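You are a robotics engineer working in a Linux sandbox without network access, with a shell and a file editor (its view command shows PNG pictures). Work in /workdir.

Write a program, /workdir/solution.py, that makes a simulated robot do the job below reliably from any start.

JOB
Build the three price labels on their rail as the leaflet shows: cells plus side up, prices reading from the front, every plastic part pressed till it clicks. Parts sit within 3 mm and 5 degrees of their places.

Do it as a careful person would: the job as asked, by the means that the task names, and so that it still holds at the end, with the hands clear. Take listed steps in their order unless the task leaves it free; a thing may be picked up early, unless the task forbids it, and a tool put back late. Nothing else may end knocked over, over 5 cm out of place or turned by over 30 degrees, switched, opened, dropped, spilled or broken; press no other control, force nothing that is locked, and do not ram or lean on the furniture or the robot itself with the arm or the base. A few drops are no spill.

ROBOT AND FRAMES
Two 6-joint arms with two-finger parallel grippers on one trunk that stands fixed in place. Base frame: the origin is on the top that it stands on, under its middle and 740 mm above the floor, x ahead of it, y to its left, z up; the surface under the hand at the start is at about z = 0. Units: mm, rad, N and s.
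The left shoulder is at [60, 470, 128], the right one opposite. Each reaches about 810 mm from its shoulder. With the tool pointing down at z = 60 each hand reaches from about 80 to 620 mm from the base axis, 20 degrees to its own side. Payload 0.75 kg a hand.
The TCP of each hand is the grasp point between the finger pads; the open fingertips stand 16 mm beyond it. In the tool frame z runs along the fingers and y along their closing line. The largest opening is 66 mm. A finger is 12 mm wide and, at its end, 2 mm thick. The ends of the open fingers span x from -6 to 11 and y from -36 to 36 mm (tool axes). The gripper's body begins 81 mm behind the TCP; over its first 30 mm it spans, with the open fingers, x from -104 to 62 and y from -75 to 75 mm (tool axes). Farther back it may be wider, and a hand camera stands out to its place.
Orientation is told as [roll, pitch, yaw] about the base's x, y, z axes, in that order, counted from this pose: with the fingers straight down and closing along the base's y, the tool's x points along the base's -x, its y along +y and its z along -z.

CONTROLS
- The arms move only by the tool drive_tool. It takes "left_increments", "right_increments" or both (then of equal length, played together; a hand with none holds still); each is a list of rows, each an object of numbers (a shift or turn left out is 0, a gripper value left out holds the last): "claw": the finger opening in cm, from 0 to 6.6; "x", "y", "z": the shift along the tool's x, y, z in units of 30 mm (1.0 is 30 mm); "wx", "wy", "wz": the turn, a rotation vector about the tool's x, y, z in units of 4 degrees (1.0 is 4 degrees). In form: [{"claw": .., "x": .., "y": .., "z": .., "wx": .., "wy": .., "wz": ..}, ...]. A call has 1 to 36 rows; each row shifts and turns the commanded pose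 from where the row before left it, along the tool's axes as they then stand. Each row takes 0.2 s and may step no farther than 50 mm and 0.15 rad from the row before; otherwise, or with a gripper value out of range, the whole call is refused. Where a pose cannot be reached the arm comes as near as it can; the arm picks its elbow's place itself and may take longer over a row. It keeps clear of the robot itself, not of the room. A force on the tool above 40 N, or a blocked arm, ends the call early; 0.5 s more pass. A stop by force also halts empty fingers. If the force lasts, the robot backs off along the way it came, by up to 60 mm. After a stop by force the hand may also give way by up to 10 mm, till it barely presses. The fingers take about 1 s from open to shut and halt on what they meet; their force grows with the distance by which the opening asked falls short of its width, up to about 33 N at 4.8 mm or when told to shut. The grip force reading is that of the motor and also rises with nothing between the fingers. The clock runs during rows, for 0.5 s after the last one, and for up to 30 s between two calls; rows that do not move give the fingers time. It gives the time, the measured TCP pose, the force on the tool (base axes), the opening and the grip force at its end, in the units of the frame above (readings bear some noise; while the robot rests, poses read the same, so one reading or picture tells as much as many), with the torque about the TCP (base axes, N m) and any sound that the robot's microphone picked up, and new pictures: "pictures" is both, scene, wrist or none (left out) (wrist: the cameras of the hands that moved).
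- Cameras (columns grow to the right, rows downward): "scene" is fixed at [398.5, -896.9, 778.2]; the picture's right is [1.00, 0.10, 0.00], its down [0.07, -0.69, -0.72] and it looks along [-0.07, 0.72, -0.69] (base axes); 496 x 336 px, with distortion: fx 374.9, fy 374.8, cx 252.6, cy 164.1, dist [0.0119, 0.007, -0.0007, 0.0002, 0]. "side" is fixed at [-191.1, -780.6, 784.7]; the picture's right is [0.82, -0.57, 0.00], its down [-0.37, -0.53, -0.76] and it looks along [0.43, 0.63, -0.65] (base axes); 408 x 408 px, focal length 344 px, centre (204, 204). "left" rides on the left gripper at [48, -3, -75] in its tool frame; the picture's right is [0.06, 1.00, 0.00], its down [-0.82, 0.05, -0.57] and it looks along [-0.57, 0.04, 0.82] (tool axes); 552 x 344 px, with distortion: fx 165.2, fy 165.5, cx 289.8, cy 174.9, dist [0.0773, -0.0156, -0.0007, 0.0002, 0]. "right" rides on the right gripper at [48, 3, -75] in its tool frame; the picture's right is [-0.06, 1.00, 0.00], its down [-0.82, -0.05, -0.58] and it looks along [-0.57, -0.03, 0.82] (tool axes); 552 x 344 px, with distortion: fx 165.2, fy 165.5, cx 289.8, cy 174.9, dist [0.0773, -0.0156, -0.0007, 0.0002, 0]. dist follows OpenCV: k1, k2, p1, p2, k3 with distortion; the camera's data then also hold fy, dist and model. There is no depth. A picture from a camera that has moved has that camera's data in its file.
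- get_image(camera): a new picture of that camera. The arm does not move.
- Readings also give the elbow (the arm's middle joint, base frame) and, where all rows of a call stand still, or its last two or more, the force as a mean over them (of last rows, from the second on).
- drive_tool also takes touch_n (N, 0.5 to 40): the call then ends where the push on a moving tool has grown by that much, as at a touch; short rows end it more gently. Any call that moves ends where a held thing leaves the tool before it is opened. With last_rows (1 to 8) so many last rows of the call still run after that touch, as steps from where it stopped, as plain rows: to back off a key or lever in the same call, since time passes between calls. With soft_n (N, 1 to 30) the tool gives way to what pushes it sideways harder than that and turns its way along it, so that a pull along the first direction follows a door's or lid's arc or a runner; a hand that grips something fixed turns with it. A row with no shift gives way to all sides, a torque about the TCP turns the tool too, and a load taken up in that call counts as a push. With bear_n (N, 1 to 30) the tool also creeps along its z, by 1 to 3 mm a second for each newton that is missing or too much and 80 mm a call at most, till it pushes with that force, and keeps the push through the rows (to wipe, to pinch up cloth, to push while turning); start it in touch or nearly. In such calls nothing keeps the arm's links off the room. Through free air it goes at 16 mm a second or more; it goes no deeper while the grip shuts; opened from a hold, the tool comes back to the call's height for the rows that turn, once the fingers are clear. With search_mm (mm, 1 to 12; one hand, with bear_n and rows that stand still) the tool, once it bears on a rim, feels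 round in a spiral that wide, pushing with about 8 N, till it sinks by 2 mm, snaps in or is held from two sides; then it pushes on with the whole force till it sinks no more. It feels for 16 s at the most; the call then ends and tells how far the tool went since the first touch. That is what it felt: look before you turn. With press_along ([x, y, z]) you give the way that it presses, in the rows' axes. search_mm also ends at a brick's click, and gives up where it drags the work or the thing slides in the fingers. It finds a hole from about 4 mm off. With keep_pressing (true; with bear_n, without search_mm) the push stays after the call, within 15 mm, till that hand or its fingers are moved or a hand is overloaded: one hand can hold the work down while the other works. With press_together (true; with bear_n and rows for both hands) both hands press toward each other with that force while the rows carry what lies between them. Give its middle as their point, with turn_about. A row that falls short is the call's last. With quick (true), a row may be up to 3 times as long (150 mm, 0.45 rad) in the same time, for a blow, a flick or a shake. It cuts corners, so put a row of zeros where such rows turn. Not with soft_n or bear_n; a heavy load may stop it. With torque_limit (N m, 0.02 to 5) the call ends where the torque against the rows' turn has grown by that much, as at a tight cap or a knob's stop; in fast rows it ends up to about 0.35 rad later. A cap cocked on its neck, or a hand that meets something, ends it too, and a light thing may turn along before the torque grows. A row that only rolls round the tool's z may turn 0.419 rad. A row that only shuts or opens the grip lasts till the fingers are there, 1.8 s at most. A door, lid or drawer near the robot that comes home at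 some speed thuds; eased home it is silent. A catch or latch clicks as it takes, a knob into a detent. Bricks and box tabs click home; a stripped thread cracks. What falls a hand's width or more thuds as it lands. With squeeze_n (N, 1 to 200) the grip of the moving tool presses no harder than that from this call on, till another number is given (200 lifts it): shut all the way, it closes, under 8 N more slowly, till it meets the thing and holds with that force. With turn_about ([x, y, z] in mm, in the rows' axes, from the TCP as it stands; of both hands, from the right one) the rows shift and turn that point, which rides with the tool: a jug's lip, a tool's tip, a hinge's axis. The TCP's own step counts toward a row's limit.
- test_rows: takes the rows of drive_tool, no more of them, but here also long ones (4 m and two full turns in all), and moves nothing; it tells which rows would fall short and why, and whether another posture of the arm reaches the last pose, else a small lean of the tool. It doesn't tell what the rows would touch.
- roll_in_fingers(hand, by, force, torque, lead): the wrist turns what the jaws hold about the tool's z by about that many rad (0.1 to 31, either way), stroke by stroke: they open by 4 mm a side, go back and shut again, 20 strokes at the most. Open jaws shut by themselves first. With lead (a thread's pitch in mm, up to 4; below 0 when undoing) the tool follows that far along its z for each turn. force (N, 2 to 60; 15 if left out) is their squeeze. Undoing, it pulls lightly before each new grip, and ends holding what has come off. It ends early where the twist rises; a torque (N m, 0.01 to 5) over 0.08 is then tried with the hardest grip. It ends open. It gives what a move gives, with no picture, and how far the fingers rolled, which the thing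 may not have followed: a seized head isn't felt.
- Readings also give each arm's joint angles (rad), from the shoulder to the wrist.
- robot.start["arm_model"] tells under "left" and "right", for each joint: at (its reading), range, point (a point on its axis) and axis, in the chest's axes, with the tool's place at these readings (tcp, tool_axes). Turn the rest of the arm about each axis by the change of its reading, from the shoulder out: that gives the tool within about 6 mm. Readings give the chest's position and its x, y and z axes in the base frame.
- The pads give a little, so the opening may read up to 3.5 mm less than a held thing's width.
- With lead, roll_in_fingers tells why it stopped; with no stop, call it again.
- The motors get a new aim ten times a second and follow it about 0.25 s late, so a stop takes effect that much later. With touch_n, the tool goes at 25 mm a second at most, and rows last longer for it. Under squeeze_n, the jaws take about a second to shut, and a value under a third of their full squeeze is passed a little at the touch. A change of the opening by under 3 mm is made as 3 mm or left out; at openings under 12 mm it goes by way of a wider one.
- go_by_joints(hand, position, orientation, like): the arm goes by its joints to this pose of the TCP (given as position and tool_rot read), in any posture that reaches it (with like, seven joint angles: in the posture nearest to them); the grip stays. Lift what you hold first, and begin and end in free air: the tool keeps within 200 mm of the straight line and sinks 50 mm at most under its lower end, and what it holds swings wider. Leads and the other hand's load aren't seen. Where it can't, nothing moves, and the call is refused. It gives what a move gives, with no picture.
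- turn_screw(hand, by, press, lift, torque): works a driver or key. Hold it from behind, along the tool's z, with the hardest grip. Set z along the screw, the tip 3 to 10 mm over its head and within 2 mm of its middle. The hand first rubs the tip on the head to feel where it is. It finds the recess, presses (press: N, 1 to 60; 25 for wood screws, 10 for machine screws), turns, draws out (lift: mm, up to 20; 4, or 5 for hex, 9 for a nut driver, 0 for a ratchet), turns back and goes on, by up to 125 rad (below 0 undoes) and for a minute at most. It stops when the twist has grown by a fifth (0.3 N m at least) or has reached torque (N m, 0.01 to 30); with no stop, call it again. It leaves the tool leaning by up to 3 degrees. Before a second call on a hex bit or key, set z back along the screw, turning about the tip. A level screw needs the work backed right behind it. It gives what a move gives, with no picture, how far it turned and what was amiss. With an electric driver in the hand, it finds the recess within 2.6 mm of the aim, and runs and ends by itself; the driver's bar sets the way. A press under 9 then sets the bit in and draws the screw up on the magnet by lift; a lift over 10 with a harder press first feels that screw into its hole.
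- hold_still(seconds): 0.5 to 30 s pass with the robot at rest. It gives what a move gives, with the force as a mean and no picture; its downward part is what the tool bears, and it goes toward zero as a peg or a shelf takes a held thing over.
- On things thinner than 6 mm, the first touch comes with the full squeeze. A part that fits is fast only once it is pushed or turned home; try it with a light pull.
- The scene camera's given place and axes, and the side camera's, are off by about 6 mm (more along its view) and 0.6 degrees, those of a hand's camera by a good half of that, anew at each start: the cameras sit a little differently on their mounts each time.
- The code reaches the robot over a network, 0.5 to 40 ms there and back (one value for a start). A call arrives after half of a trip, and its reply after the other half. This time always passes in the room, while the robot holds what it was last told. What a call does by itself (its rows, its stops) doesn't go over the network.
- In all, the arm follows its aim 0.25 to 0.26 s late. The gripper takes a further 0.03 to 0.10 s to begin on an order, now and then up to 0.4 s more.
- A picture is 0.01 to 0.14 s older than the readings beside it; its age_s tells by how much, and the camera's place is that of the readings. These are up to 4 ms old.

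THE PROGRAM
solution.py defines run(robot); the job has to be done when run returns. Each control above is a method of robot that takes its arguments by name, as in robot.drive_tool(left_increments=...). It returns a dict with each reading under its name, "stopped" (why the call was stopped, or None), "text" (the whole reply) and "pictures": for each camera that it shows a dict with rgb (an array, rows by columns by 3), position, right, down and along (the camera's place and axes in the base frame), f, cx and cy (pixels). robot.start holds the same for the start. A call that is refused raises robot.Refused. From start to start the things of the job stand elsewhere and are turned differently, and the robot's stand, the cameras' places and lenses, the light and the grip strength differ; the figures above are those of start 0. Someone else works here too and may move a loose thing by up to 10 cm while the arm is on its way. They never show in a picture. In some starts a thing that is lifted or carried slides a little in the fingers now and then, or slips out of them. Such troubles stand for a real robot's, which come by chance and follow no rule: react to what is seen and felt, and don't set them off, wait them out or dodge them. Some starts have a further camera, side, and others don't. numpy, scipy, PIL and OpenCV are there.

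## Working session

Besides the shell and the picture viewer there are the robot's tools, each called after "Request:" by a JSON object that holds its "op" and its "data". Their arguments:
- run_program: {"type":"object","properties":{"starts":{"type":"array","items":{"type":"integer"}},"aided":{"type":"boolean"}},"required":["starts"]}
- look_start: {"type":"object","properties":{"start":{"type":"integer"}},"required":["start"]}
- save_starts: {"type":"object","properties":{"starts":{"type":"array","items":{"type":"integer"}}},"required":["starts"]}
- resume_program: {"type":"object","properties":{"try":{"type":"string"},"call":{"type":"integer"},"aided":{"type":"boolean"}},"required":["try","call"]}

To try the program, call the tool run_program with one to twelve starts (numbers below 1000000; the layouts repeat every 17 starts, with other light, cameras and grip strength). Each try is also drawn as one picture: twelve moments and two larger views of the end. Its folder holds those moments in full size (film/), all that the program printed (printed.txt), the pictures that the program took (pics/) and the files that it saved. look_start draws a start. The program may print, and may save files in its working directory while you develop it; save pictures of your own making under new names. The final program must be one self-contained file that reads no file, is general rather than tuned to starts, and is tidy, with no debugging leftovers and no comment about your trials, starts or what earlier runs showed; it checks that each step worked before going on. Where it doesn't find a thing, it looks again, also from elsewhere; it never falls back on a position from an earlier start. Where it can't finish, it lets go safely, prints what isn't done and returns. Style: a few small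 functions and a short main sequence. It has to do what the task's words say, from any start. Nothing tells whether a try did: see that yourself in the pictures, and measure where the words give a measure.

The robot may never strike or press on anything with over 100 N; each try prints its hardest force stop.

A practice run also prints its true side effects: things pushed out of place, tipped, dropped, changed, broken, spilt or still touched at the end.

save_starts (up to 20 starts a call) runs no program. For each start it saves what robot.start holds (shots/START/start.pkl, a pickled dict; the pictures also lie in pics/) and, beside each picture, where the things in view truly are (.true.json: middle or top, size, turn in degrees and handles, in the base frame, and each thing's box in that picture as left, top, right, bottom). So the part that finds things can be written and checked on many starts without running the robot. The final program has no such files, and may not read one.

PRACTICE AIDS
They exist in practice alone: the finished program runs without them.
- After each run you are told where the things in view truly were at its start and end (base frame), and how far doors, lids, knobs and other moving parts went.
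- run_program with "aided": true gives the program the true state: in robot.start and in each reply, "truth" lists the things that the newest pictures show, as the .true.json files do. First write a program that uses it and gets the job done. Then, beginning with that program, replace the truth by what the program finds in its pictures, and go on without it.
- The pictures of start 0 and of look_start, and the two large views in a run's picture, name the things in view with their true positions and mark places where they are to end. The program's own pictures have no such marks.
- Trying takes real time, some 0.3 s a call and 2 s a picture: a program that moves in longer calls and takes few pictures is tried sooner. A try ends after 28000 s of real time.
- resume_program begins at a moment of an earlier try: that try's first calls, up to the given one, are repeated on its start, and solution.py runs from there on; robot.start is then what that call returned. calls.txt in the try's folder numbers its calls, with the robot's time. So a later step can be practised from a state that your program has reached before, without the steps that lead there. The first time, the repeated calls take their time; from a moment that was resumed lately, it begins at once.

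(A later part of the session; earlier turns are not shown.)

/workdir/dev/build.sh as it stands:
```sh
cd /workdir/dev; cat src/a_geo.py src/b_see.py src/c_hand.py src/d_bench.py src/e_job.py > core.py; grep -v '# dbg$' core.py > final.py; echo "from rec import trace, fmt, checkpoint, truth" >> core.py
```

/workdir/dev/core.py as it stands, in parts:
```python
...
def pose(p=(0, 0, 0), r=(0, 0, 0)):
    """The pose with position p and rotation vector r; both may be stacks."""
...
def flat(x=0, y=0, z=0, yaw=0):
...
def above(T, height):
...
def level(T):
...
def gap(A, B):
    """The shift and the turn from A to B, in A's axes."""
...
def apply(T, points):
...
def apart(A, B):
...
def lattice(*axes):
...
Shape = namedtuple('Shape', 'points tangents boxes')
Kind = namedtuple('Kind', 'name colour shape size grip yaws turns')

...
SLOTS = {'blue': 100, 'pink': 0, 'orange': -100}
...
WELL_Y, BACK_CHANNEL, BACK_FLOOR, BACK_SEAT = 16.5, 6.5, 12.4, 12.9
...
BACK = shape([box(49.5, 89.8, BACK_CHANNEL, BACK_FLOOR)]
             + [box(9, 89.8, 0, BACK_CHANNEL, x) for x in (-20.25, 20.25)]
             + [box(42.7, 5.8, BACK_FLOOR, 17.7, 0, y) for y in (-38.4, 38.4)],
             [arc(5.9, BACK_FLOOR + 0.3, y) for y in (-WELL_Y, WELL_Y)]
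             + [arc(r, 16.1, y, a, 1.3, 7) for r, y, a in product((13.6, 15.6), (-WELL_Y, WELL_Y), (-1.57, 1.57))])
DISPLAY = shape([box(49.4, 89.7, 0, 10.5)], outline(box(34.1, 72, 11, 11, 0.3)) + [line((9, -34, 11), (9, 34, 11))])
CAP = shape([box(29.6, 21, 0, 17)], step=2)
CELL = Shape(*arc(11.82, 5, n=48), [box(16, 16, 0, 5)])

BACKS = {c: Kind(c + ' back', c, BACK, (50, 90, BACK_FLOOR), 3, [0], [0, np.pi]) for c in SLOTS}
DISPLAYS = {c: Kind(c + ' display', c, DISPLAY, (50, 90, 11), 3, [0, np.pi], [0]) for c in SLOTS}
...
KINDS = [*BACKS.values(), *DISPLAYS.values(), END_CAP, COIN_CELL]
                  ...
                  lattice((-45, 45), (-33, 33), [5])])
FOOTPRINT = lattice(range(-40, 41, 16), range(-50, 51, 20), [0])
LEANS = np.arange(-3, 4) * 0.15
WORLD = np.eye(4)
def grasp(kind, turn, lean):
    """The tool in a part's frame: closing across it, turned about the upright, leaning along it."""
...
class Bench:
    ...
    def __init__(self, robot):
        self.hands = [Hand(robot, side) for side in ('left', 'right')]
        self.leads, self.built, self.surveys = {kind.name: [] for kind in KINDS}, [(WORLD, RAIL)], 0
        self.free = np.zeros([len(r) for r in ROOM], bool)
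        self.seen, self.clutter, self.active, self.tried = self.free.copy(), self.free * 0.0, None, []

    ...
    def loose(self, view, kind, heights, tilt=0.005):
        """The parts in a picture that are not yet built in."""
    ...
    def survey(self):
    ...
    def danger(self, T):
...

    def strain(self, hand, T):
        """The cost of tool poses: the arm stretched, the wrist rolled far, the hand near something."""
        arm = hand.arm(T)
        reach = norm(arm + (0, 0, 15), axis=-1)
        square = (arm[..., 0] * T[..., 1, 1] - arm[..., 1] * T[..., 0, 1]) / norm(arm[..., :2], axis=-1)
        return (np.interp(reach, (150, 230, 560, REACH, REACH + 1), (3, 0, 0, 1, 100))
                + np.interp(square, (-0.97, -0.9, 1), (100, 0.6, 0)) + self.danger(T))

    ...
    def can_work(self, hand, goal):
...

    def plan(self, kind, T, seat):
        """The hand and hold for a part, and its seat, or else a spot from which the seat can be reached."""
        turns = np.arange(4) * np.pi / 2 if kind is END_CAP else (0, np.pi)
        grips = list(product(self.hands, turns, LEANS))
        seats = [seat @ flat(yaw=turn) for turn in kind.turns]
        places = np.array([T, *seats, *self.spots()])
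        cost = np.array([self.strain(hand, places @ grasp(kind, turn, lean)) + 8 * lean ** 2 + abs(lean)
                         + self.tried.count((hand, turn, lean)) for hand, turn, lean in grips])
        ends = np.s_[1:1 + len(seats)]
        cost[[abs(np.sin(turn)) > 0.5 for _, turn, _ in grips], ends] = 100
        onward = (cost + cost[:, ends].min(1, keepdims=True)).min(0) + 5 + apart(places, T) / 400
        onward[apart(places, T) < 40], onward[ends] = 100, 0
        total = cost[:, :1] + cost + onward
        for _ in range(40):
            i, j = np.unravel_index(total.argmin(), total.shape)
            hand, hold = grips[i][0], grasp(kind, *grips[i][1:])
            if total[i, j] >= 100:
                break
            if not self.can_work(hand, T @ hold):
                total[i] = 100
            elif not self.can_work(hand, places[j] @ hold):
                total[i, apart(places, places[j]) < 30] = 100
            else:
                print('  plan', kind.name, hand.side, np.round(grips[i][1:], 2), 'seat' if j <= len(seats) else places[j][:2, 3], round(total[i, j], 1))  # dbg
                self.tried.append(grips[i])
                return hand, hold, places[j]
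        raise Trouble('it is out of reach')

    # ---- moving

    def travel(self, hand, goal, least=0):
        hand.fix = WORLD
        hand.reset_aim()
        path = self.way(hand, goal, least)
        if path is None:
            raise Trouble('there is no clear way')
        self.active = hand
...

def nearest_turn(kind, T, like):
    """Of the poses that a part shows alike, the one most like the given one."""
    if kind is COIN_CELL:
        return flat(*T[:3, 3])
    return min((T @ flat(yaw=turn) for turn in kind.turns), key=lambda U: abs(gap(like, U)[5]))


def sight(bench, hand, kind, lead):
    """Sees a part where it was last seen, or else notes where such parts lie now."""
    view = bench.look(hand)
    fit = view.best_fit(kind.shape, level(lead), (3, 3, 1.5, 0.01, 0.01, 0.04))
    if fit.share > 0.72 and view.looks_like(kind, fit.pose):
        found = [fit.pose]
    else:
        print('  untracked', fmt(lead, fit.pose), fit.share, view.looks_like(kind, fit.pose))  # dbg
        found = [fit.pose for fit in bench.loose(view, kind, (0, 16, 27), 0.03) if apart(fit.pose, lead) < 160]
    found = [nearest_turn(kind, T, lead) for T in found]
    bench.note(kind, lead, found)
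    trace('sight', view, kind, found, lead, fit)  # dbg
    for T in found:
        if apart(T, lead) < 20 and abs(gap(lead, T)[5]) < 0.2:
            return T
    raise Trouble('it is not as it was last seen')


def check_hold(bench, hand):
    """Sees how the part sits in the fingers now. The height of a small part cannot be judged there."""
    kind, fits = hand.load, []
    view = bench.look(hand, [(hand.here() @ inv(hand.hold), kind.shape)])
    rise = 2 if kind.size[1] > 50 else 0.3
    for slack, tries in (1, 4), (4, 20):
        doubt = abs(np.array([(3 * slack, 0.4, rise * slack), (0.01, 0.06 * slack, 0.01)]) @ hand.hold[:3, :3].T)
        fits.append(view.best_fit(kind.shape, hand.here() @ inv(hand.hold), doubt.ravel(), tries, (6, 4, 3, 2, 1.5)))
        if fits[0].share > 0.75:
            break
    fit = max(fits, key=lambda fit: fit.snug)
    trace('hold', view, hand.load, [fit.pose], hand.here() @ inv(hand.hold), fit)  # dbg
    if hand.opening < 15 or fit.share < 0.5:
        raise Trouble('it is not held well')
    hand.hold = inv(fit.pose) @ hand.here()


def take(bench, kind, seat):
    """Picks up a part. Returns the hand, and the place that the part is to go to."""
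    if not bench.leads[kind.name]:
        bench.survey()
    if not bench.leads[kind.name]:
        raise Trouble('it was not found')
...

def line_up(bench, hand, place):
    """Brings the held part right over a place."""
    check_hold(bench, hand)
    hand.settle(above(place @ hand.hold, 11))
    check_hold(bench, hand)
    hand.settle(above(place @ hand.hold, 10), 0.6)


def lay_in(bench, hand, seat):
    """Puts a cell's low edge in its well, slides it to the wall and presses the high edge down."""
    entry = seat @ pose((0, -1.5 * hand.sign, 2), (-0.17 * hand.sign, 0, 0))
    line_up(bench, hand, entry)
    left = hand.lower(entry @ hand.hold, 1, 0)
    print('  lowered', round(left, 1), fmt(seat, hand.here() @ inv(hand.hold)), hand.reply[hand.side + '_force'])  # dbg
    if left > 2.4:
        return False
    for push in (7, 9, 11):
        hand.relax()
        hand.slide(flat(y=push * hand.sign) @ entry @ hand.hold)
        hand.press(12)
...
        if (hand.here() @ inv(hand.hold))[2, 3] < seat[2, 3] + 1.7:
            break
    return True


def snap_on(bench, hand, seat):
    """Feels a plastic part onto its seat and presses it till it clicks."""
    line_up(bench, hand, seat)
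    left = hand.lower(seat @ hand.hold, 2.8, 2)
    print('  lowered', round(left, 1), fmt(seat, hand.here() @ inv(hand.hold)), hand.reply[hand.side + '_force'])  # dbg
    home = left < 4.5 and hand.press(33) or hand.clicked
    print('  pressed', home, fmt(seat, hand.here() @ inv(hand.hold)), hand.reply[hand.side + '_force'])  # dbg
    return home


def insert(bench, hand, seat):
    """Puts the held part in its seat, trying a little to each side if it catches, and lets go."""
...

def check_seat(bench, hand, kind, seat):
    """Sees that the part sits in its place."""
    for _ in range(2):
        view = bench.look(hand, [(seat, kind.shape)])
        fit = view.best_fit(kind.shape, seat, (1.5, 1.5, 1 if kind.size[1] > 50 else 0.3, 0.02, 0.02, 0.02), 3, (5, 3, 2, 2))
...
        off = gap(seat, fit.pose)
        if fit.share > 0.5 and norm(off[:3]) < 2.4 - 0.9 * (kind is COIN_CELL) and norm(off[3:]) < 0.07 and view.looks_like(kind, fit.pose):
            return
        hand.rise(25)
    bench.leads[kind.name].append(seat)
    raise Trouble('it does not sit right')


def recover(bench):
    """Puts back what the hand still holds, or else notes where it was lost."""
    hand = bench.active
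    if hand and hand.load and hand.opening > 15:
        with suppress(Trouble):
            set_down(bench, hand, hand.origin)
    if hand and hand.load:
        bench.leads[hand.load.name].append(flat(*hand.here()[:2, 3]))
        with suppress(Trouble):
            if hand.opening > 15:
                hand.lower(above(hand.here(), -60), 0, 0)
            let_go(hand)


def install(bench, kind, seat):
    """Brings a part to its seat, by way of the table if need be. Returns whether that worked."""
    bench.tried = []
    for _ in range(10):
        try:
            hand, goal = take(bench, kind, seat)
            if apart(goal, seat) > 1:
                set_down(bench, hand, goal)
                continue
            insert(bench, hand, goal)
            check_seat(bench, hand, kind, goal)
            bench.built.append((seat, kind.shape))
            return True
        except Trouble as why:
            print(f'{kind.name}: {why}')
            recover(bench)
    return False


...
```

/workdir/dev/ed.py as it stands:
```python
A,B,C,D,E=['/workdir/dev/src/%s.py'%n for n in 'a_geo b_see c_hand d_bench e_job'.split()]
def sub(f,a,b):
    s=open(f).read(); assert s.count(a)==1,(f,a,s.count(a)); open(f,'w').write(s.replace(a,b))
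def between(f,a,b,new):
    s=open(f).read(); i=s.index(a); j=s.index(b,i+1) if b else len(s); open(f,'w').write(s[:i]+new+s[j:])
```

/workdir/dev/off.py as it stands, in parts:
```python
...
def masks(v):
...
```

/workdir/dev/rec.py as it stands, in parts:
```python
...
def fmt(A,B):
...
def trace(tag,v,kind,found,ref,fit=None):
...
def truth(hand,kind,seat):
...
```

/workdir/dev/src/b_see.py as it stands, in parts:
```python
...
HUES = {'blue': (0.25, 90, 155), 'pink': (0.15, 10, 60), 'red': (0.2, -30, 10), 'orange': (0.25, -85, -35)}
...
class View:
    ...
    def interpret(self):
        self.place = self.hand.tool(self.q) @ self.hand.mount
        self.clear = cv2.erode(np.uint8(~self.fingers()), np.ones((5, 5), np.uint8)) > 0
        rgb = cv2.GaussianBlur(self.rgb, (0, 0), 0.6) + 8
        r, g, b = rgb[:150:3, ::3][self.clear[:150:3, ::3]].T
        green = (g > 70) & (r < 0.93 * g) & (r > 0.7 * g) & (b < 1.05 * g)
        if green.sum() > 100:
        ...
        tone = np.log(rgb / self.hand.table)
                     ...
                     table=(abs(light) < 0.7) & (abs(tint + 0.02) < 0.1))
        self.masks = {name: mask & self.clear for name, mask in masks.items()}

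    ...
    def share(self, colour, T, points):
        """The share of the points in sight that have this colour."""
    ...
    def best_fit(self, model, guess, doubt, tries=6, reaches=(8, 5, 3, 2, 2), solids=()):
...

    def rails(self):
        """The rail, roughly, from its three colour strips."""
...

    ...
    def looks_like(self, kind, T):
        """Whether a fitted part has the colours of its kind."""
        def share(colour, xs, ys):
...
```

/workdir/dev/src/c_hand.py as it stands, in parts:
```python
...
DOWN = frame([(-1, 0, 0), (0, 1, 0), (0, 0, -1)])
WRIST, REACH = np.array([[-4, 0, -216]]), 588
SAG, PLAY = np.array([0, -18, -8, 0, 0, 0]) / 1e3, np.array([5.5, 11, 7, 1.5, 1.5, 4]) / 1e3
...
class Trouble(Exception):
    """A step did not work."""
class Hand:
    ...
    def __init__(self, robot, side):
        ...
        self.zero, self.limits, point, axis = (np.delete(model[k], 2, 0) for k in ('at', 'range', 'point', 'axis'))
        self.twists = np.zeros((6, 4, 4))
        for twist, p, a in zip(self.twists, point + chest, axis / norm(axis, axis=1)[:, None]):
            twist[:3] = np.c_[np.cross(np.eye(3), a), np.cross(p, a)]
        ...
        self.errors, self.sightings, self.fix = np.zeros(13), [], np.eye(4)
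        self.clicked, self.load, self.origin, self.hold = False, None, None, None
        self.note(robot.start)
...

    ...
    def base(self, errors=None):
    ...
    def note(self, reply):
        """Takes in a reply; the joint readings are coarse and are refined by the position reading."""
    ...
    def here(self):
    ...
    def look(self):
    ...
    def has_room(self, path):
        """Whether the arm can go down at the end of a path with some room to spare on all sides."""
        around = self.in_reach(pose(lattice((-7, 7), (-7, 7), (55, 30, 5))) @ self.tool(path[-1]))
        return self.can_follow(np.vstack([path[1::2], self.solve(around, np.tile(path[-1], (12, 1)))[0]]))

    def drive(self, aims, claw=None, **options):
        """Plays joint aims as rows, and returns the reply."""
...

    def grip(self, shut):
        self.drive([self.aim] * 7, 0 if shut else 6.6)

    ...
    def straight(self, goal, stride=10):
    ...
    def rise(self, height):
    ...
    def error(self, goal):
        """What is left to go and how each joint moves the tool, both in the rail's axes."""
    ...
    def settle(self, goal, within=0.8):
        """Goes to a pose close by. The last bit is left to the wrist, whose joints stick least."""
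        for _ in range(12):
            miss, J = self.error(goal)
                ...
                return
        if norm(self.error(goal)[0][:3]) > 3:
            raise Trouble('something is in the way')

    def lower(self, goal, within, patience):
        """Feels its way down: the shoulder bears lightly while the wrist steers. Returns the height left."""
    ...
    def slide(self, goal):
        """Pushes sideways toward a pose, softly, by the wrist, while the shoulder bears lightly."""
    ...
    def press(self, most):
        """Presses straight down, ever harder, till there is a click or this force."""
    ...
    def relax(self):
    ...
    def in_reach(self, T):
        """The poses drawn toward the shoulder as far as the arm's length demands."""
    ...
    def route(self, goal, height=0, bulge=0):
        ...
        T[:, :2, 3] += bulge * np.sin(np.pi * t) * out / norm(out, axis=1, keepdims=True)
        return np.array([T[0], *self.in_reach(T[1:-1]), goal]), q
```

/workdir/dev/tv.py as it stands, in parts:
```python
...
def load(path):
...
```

View /workdir/v/a.png

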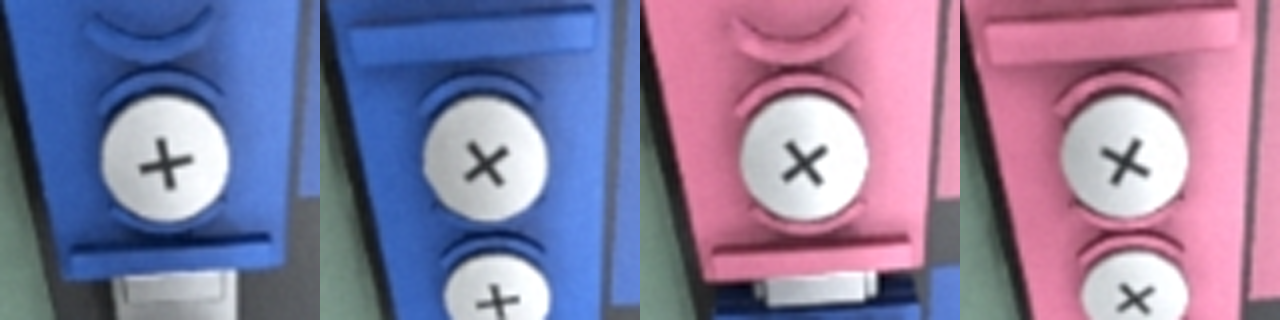

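```bash
cd /workdir
cat > /tmp/e.py <<'E'
import sys; sys.path.insert(0,'/workdir/dev')
from ed import *
# geometry
sub(A,"'name colour shape size grip yaws turns')","'name colour shape size grip yaws turns skews')")
between(A,"BACKS = {","KINDS =","""SKEWS = [flat(0, shift, 0, twist) for shift, twist in product((0, -28, 28), (0, -0.3, 0.3))]
BACKS = {c: Kind(c + ' back', c, BACK, (50, 90, BACK_FLOOR), 3, [0], [0, np.pi], SKEWS) for c in SLOTS}
DISPLAYS = {c: Kind(c + ' display', c, DISPLAY, (50, 90, 11), 3, [0, np.pi], [0], SKEWS) for c in SLOTS}
END_CAP = Kind('end cap', 'black', CAP, (30, 22, 17), 6, np.arange(6) * np.pi / 6, [0, np.pi], SKEWS[:3])
COIN_CELL = Kind('cell', 'white', CELL, (24, 24, 5), 0.6, [0], [0], [flat(yaw=i * np.pi / 8) for i in range(-3, 5)])
""")
sub(B,'''    def rails(self):''','''    def track(self, model, guesses, doubt):
        """The snuggest fit from several guesses; those farther from the first count less."""
        fits = [self.best_fit(model, guess, doubt, 3, (6, 4, 3, 2, 1.5)) for guess in guesses]
        return max(fits, key=lambda fit: fit.snug - norm(gap(guesses[0], fit.pose) * (2, 2, 1, 50, 50, 50)) / 300)

    def rails(self):''')
sub(B,"""        self.masks = {""","""        masks['things'] = np.any([masks[name] for name in ('black', *HUES)], 0)
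        self.masks = {""")
# hand
sub(C,"        self.twists = np.zeros((6, 4, 4))\n","        self.twists, self.limits[2, 0] = np.zeros((6, 4, 4)), ELBOW_BENT\n")
sub(C,"WRIST, REACH = np.array([[-4, 0, -216]]), 588","WRIST, REACH, ELBOW_BENT = np.array([[-4, 0, -216]]), 588, 0.35")
sub(C,"        return np.array([T[0], *self.in_reach(T[1:-1]), goal]), q","        return np.array([*self.in_reach(T[:-1]), goal]), np.clip(q, *(self.limits * [[1]] * 1).T)")
sub(C,"np.clip(q, *(self.limits * [[1]] * 1).T)","np.clip(q, *self.limits.T)")
sub(C,"self.clicked, self.load, self.origin, self.hold = False, None, None, None","self.clicked, self.load, self.hold = False, None, None")
sub(C,"lattice((-7, 7), (-7, 7), (55, 30, 5))","lattice((-5, 5), (-5, 5), (55, 30, 3))")
sub(C,'''    def grip(self, shut):
        self.drive([self.aim] * 7, 0 if shut else 6.6)''','''    def grip(self, opening):
        self.drive([self.aim] * 7, min(opening, 66) / 10)''')
sub(C,"""            else:
                return
        if norm(self.error(goal)[0][:3]) > 3:
""","""            else:
                return
            if norm(self.reply[self.side + '_force']) > 15:
                break
        if norm(self.error(goal)[0][:3]) > 3:
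""")
# bench
sub(D,"FOOTPRINT = ","CORE = np.array([(0, -25, -77), (0, 25, -77), (-25, 0, -200)])\nFOOTPRINT = ")
sub(D,"self.seen, self.clutter, self.active, self.tried = self.free.copy(), self.free * 0.0, None, []",
"self.seen, self.clutter = self.free.copy(), self.free * 0.0\n        self.active, self.close_view, self.tried = None, None, []")
between(D,"    def strain","    def way",'''    def crowding(self, kind, part, T):
        """How much of the room that the fingertips need round a low part is taken, as last seen from close by."""
        if self.close_view is None or part[2, 3] > 9:
            return 0
        pads = lattice((-6, 0, 6), np.outer((-1, 1), kind.size[0] / 2 + np.array([4, 7, 10])).ravel(), [0])
        return self.close_view.share('things', T, pads)

    def strain(self, hand, T):
        """The cost of tool poses: the arm stretched, the wrist rolled far, the hand near the robot or a thing."""
        arm, core = hand.arm(T), apply(inv(hand.base()) @ T, CORE)[..., :2]
        reach = norm(arm + (0, 0, 15), axis=-1)
        square = (arm[..., 0] * T[..., 1, 1] - arm[..., 1] * T[..., 0, 1]) / norm(arm[..., :2], axis=-1)
        room = np.minimum(norm(core - hand.shoulder[:2], axis=-1) - 161, norm(core, axis=-1) - 90).min(-1)
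        return (np.interp(reach, (150, 230, 560, REACH, REACH + 1), (3, 0, 0, 1, 100))
                + np.interp(square, (-0.97, -0.9, 1), (100, 0.6, 0))
                + np.interp(room, (-16, -15, 10, 25), (100, 25, 1.5, 0)) + self.danger(T))

''')
between(D,"    def plan(","    # ---- moving",'''    def pick_cost(self, kind, T, hand, hold, k):
        """The cost of taking a part with its k-th skew: off its middle, or askew. A cell can be taken any way round."""
        shift, twist = abs(gap(WORLD, kind.skews[k])[[1, 5]])
        tool = T @ kind.skews[k] @ hold
        return (self.strain(hand, tool) + 15 * self.crowding(kind, T, tool)
                + shift / 9 + twist * (0.6 if kind is COIN_CELL else 16))

    def plan(self, kind, T, seat):
        """The hand, skew and hold for a part, and its seat, or else a spot from which the seat can be reached."""
        turns = np.arange(4) * np.pi / 2 if kind is END_CAP else (0, np.pi)
        grips = [(hand, turn, lean, grasp(kind, turn, lean)) for hand, turn, lean in product(self.hands, turns, LEANS)]
        seats = [seat @ flat(yaw=turn) for turn in kind.turns]
        places, ends = np.array([*seats, *self.spots()]), np.s_[:len(seats)]
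        put = np.array([self.strain(hand, places @ hold) + 16 * lean ** 2 + 2 * abs(lean) for hand, _, lean, hold in grips])
        pick = np.array([[self.pick_cost(kind, T, hand, hold, k) + 2 * self.tried.count((i, k))
                          for k in range(len(kind.skews))] for i, (hand, *_, hold) in enumerate(grips)])
        crosswise = np.array([abs(np.sin(turn)) > 0.5 for _, turn, *_ in grips])
        put[crosswise, ends] = 100
        onward = (put + put[:, ends].min(1, keepdims=True)).min(0) + 5 + apart(places, T) / 400
        onward[apart(places, T) < 40], onward[ends] = 100, 0
        total = pick[:, :, None] + (put + onward)[:, None]
        if kind is not COIN_CELL:
            total[:, 1:, ends] = 100
        for _ in range(40):
            i, k, j = np.unravel_index(total.argmin(), total.shape)
            hand, *_, hold = grips[i]
            if total[i, k, j] >= 100:
                break
            if not self.can_work(hand, T @ kind.skews[k] @ hold):
                total[i, k] = 100
            elif not self.can_work(hand, places[j] @ hold):
                total[i, :, apart(places, places[j]) < 30] = 100
            else:
                print('  plan', kind.name, hand.side, np.round(grips[i][1:3], 2), gap(WORLD, kind.skews[k])[[1, 5]], 'seat' if j < len(seats) else places[j][:2, 3], round(total[i, k, j], 1))  # dbg
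                self.tried.append((i, k))
                return hand, kind.skews[k], hold, places[j]
        raise Trouble('it is out of reach')

''')
between(E,"def sight","def line_up",'''def sight(bench, hand, kind, lead):
    """Sees a part where it was last seen, or else notes where such parts lie now."""
    view = bench.close_view = bench.look(hand)
    guess = level(lead)
    guess[2, 3] = min(RESTS + (lead[2, 3],), key=lambda z: max(abs(z - lead[2, 3]), 4))
    fit = view.track(kind.shape, [guess @ flat(y=shift) for shift in (0, -9, 9)], (3, 3, 0.6, 0.01, 0.01, 0.04))
    if fit.share > 0.72 and view.looks_like(kind, fit.pose):
        found = [fit.pose]
    else:
        print('  untracked', fmt(lead, fit.pose), round(fit.share, 2), view.looks_like(kind, fit.pose))  # dbg
        found = [fit.pose for fit in bench.loose(view, kind, (*RESTS, 27), 0.1) if apart(fit.pose, lead) < 160]
    found = [nearest_turn(kind, T, lead) for T in found]
    bench.note(kind, lead, found)
    trace('sight', view, kind, found, lead, fit)  # dbg
    for T in found:
        if apart(T, lead) < 20 and abs(gap(lead, T)[5]) < 0.2:
            return T
    raise Trouble('it is not as it was last seen')


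def check_hold(bench, hand):
    """Sees how the part sits in the fingers now; it may have slid down. A cell has no room for that."""
    kind, held = hand.load, hand.here() @ inv(hand.hold)
    view = bench.look(hand, [(held, kind.shape)])
    doubt = abs(np.array([(3, 0.4, 2 if kind.size[1] > 50 else 0.3), (0.01, 0.06, 0.01)]) @ hand.hold[:3, :3].T)
    drops = [0] if kind is COIN_CELL else range(0, 11, 2)
    fit = view.track(kind.shape, [above(held, -drop) for drop in drops], doubt.ravel())
    trace('hold', view, hand.load, [fit.pose], held, fit)  # dbg
    if hand.opening < 15 or fit.share < 0.5:
        raise Trouble('it is not held well')
    hand.hold = inv(fit.pose) @ hand.here()


def grab(hand, kind, T, hold):
    """Feels its way down round a part, grips it and lifts it."""
    hand.grip(kind.size[0] + 16)
    hand.settle(above(T @ hold, 6))
    if hand.lower(T @ hold, 0.3, 0) > 2.5:
        hand.relax()
        hand.rise(30)
        raise Trouble('the fingers do not get down beside it')
    print('  down', fmt(T @ hold, hand.here()), hand.reply[hand.side + '_force'])  # dbg
    hand.grip(0)
    hand.load, hand.hold = kind, inv(T) @ hand.here()
    hand.hold = pose(-hand.hold[:3, 1] * (hand.hold[:3, 1] @ hand.hold[:3, 3])) @ hand.hold
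    hand.rise(40)


def take(bench, kind, seat):
    """Picks up a part. Returns the hand, and the place that the part is to go to."""
    if not bench.leads[kind.name]:
        bench.survey()
    if not bench.leads[kind.name]:
        raise Trouble('it was not found')
    T = max(bench.leads[kind.name], key=lambda T: T[1, 3])
    bench.note(kind, T)
    hand, skew, hold, goal = bench.plan(kind, T, seat)
    crowding = bench.crowding(kind, T, T @ skew @ hold)
    bench.travel(hand, hand.in_reach(above(T @ skew @ hold, 60)))
    T = sight(bench, hand, kind, T)
    if bench.crowding(kind, T, T @ skew @ hold) > crowding + 0.2:
        raise Trouble('there is no room for the fingers')
    hand.straight(hand.in_reach(above(T @ skew @ hold, 24)))
    T = sight(bench, hand, kind, T)
    bench.note(kind, T, [T])
    grab(hand, kind, T @ flat(yaw=gap(WORLD, skew)[5]), flat(y=skew[1, 3]) @ hold)
    bench.note(kind, T)
    check_hold(bench, hand)
    return hand, goal


def let_go(hand):
    hand.relax()
    hand.grip(66)
    hand.load = None
    hand.rise(45)


def set_down(bench, hand, spot):
    """Puts the held part down gently."""
    bench.travel(hand, hand.in_reach(above(spot @ hand.hold, 30)))
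    hand.straight(above(spot @ hand.hold, 14))
    hand.lower(spot @ hand.hold, -12, 0)
    bench.note(hand.load, spot, [spot])
    let_go(hand)


''')
sub(E,"    bench.note(kind, T, [T])\n","")
sub(E,"def nearest_turn","RESTS = 0, 16\n\n\ndef nearest_turn")
between(E,"    for push in (7, 9, 11):","def snap_on",'''    heights = []
    for push in (7, 8, 9, 10):
        hand.relax()
        hand.slide(flat(y=push * hand.sign) @ entry @ hand.hold)
        hand.press(12)
        print('  pressed', fmt(seat, hand.here() @ inv(hand.hold)), hand.reply[hand.side + '_force'])  # dbg
        heights.append(gap(seat, hand.here() @ inv(hand.hold))[2])
        if len(heights) > 1 and heights[-1] < min(2, min(heights) + 0.5):
            return True
    return False


''')
between(E,"def check_seat","def install",'''def check_seat(bench, hand, kind, seat):
    """Sees that the part sits in its place."""
    tilt = 0.2 if kind is COIN_CELL else 0.02
    for _ in range(2):
        view = bench.look(hand, [(seat, kind.shape)])
        fit = view.best_fit(kind.shape, seat, (1.5, 1.5, 0.7, tilt, tilt, 0.02), 3, (5, 3, 2, 2))
        trace('seat', view, kind, [fit.pose], seat, fit); truth(hand, kind, seat)  # dbg
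        off = abs(gap(seat, fit.pose))
        if fit.share > 0.5 and off[:3].max() < 2 and off[3:].max() < 0.058 and view.looks_like(kind, fit.pose):
            return
        hand.rise(15)
    bench.note(kind, seat, [seat])
    raise Trouble('it does not sit right')


def recover(bench):
    """Puts down what the hand still holds, or else notes where it was lost, and opens the hand."""
    hand = bench.active
    if hand and hand.load and hand.opening > 15:
        spots = bench.spots()
        best = spots[np.argsort(bench.strain(hand, spots @ hand.hold) + apart(spots, hand.here()) / 100)[:60:6]]
        with suppress(Trouble, StopIteration):
            set_down(bench, hand, next(spot for spot in best if bench.can_work(hand, spot @ hand.hold)))
    with suppress(Trouble):
        if hand and hand.load:
            bench.leads[hand.load.name].append(flat(*hand.here()[:2, 3]))
            if hand.opening > 15:
                hand.lower(above(hand.here(), -60), 0, 0)
            let_go(hand)
        elif hand and hand.opening < 60:
            hand.rise(30)
            hand.grip(66)


''')
sub(E,"for _ in range(10):","for _ in range(12):")
E
python /tmp/e.py; sh dev/build.sh; cat > /tmp/a.py <<'E'
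import sys,glob,time; sys.path.insert(0,'/workdir/dev')
from tv import *
from rec import fmt
n=0; t0=time.time()
for f in sorted(glob.glob('/workdir/runs/029*/t*.pkl')+glob.glob('/workdir/runs/030*/t*.pkl')):
    tag,kn=pickle.load(open(f,'rb'))[:2]
    if tag=='seat' or '_start3/' in f: continue
    v=load(f); kind=[k for k in KINDS if k.name==v.kind][0]
    if not v.found or v.opening<15: continue
    old=min(v.found,key=lambda T:apart(T,v.ref))
    if tag=='hold':
        doubt = abs(np.array([(3, 0.4, 2 if kind.size[1] > 50 else 0.3), (0.01, 0.06, 0.01)]) @ v.hand.hold[:3, :3].T)
        fit=v.track(kind.shape,[above(v.ref,-d) for d in ([0] if kind is COIN_CELL else range(0,11,2))],doubt.ravel())
    else:
        g=level(v.ref); g[2,3]=min(RESTS+(g[2,3],),key=lambda z:max(abs(z-v.ref[2,3]),4))
        fit=v.track(kind.shape,[g@flat(y=s) for s in (0,-9,9)],(3,3,.6,.01,.01,.04))
    n+=1; d=fmt(old,fit.pose)
    if (norm(d[:3])>(1.2 if tag=='hold' else 2.2) and fit.share>.72) or (tag=='hold' and fit.share<.6): print(f[18:-4],tag,kn[:9],'old',fmt(v.ref,old)[:4].round(1),'new',fmt(v.ref,fit.pose)[:4].round(1),'%.2f %.2f'%(fit.share,fit.snug))
print(n,(time.time()-t0)/n)
E
python /tmp/a.py | sed 's/  */ /g'
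```

```text
start1/t0236 sight orange ba old [-0.6 3.1 -2.8 -1.1] new [-0.5 -0.6 0.8 -0.1] 0.94 0.65
start1/t0708 sight end cap old [-1.3 -8.1 16.7 1.9] new [ 0.1 -0.1 0.6 1.5] 0.78 0.57
start4/t0178 hold orange ba old [ 0.2 -0.8 -10.2 -3.1] new [-0.1 -0.3 -7.1 0.1] 0.88 0.66
start4/t0787 hold end cap old [ 0.2 -0.7 0. 1. ] new [ 0.1 -0.1 -4. 0.7] 0.85 0.68
start4/t0791 hold end cap old [ 0. -0.1 0. -3.4] new [-0.2 0.6 -4. 0.1] 0.72 0.57
start4/t0794 hold end cap old [ 0. -0.1 0. -0.3] new [-0.1 0.3 -2. -0.6] 0.93 0.69
start20/t0608 sight blue disp old [-7. 0.8 -0. -0.1] new [-7. -8.1 1.6 -0.3] 0.87 0.59
start20/t0610 sight blue disp old [ 0.7 0.6 -0.2 -0.1] new [ 0.5 -8.3 1.4 -0.2] 0.84 0.49
start20/t0702 sight orange di old [ 1.7 1.4 0.4 -0.2] new [ 1.7 -7.4 0.6 0.2] 0.90 0.64
start20/t0704 sight orange di old [-0. -0.2 0.1 -0. ] new [-0. -8.9 0.1 0.4] 0.92 0.62
start22/t0806 hold end cap old [-0. 3.7 0. 10.7] new [ 0.1 0.5 -2. 3.1] 0.87 0.63
start22/t0811 hold end cap old [ 0. 0.1 -0.2 4.3] new [-0.1 0.2 -2. 3.9] 0.98 0.72
start22/t0852 hold end cap old [-0. -0. -0.2 0.2] new [-0.1 -0. -1.8 -0.2] 0.98 0.70
start23/t0561 sight blue disp old [-0.8 -0.3 -1.7 -0. ] new [-0.8 -8.7 -0.6 -0. ] 0.83 0.56
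start23/t0563 sight blue disp old [ 0.1 -0.3 -0.1 -0.1] new [ 0.1 -8.6 1. 0. ] 0.87 0.57
start23/t0975 hold end cap old [ 0. -0. -0.1 0.1] new [ 0.2 0.2 -1.9 -0.1] 0.90 0.67
start26/t0261 hold cell old [ -0.1 -0.7 0.3 -10.4] new [-0.1 0. 0. -3.2] 0.52 0.32
start26/t0729 hold end cap old [-0.1 -0. -0.1 -3.2] new [-0.1 0.7 -1.9 -3.5] 0.96 0.63
start29/t0562 hold cell old [-0. 2.3 0. -0.6] new [-0. 2.3 0. -0.6] 0.58 0.30
start30/t0268 sight cell old [0.4 0.2 0.3 0. ] new [ 0.5 -0.5 -2. -0.1] 1.00 0.50
start30/t0336 sight cell old [-0.2 0.4 1.3 0. ] new [-0.3 -0.9 -1.9 -0.1] 0.77 0.31
start30/t0391 sight cell old [-0.4 0.3 1.2 0. ] new [-0.3 -0.5 -1.7 -0.1] 0.77 0.40
start30/t0897 sight end cap old [-1.7 -7.2 -2.6 -1.5] new [-1.4 -7.8 -0.1 0.2] 0.79 0.50
start30/t0903 hold end cap old [ 0.2 -0.7 -0.1 -2.7] new [ 0.1 0. -1.9 -3.2] 0.91 0.70
start30/t0908 hold end cap old [ 0.1 0.2 -0.2 2. ] new [-0.1 0.7 -2. -2.3] 0.98 0.69
938 0.12130718393874829
```

```bash
cd /workdir; wc -l dev/src/*.py; cat dev/build.sh; cat dev/stub.py
```

```text
  130 dev/src/a_geo.py
  205 dev/src/b_see.py
  265 dev/src/c_hand.py
  221 dev/src/d_bench.py
  223 dev/src/e_job.py
 1044 total
cd /workdir/dev; cat src/a_geo.py src/b_see.py src/c_hand.py src/d_bench.py src/e_job.py > core.py; grep -v '# dbg$' core.py > final.py; echo "from rec import trace, fmt, checkpoint, truth" >> core.py
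import sys,contextlib,traceback,time
sys.path.insert(0,'/workdir/dev')
import core
from rec import *
def go(robot,resume=None,step=0):
    R=Rec(robot); R.step=step; R.bench=None; t=time.process_time()
    if resume: R.bench=restore(R,*resume)[0]; R.start=R.first
    with open('out.txt','w',buffering=1) as f, contextlib.redirect_stdout(f):
        try: core.run(R); res='end'
        except Exception: traceback.print_exc(file=f); res='CRASH '+traceback.format_exc()[-200:]
        finally: R.save()
    print(res,'cpu %.0f'%(time.process_time()-t),[l.strip()[:70] for l in open('out.txt') if l[0].isalpha() and ': ' in l and 'SURVEY' not in l][:8])
```

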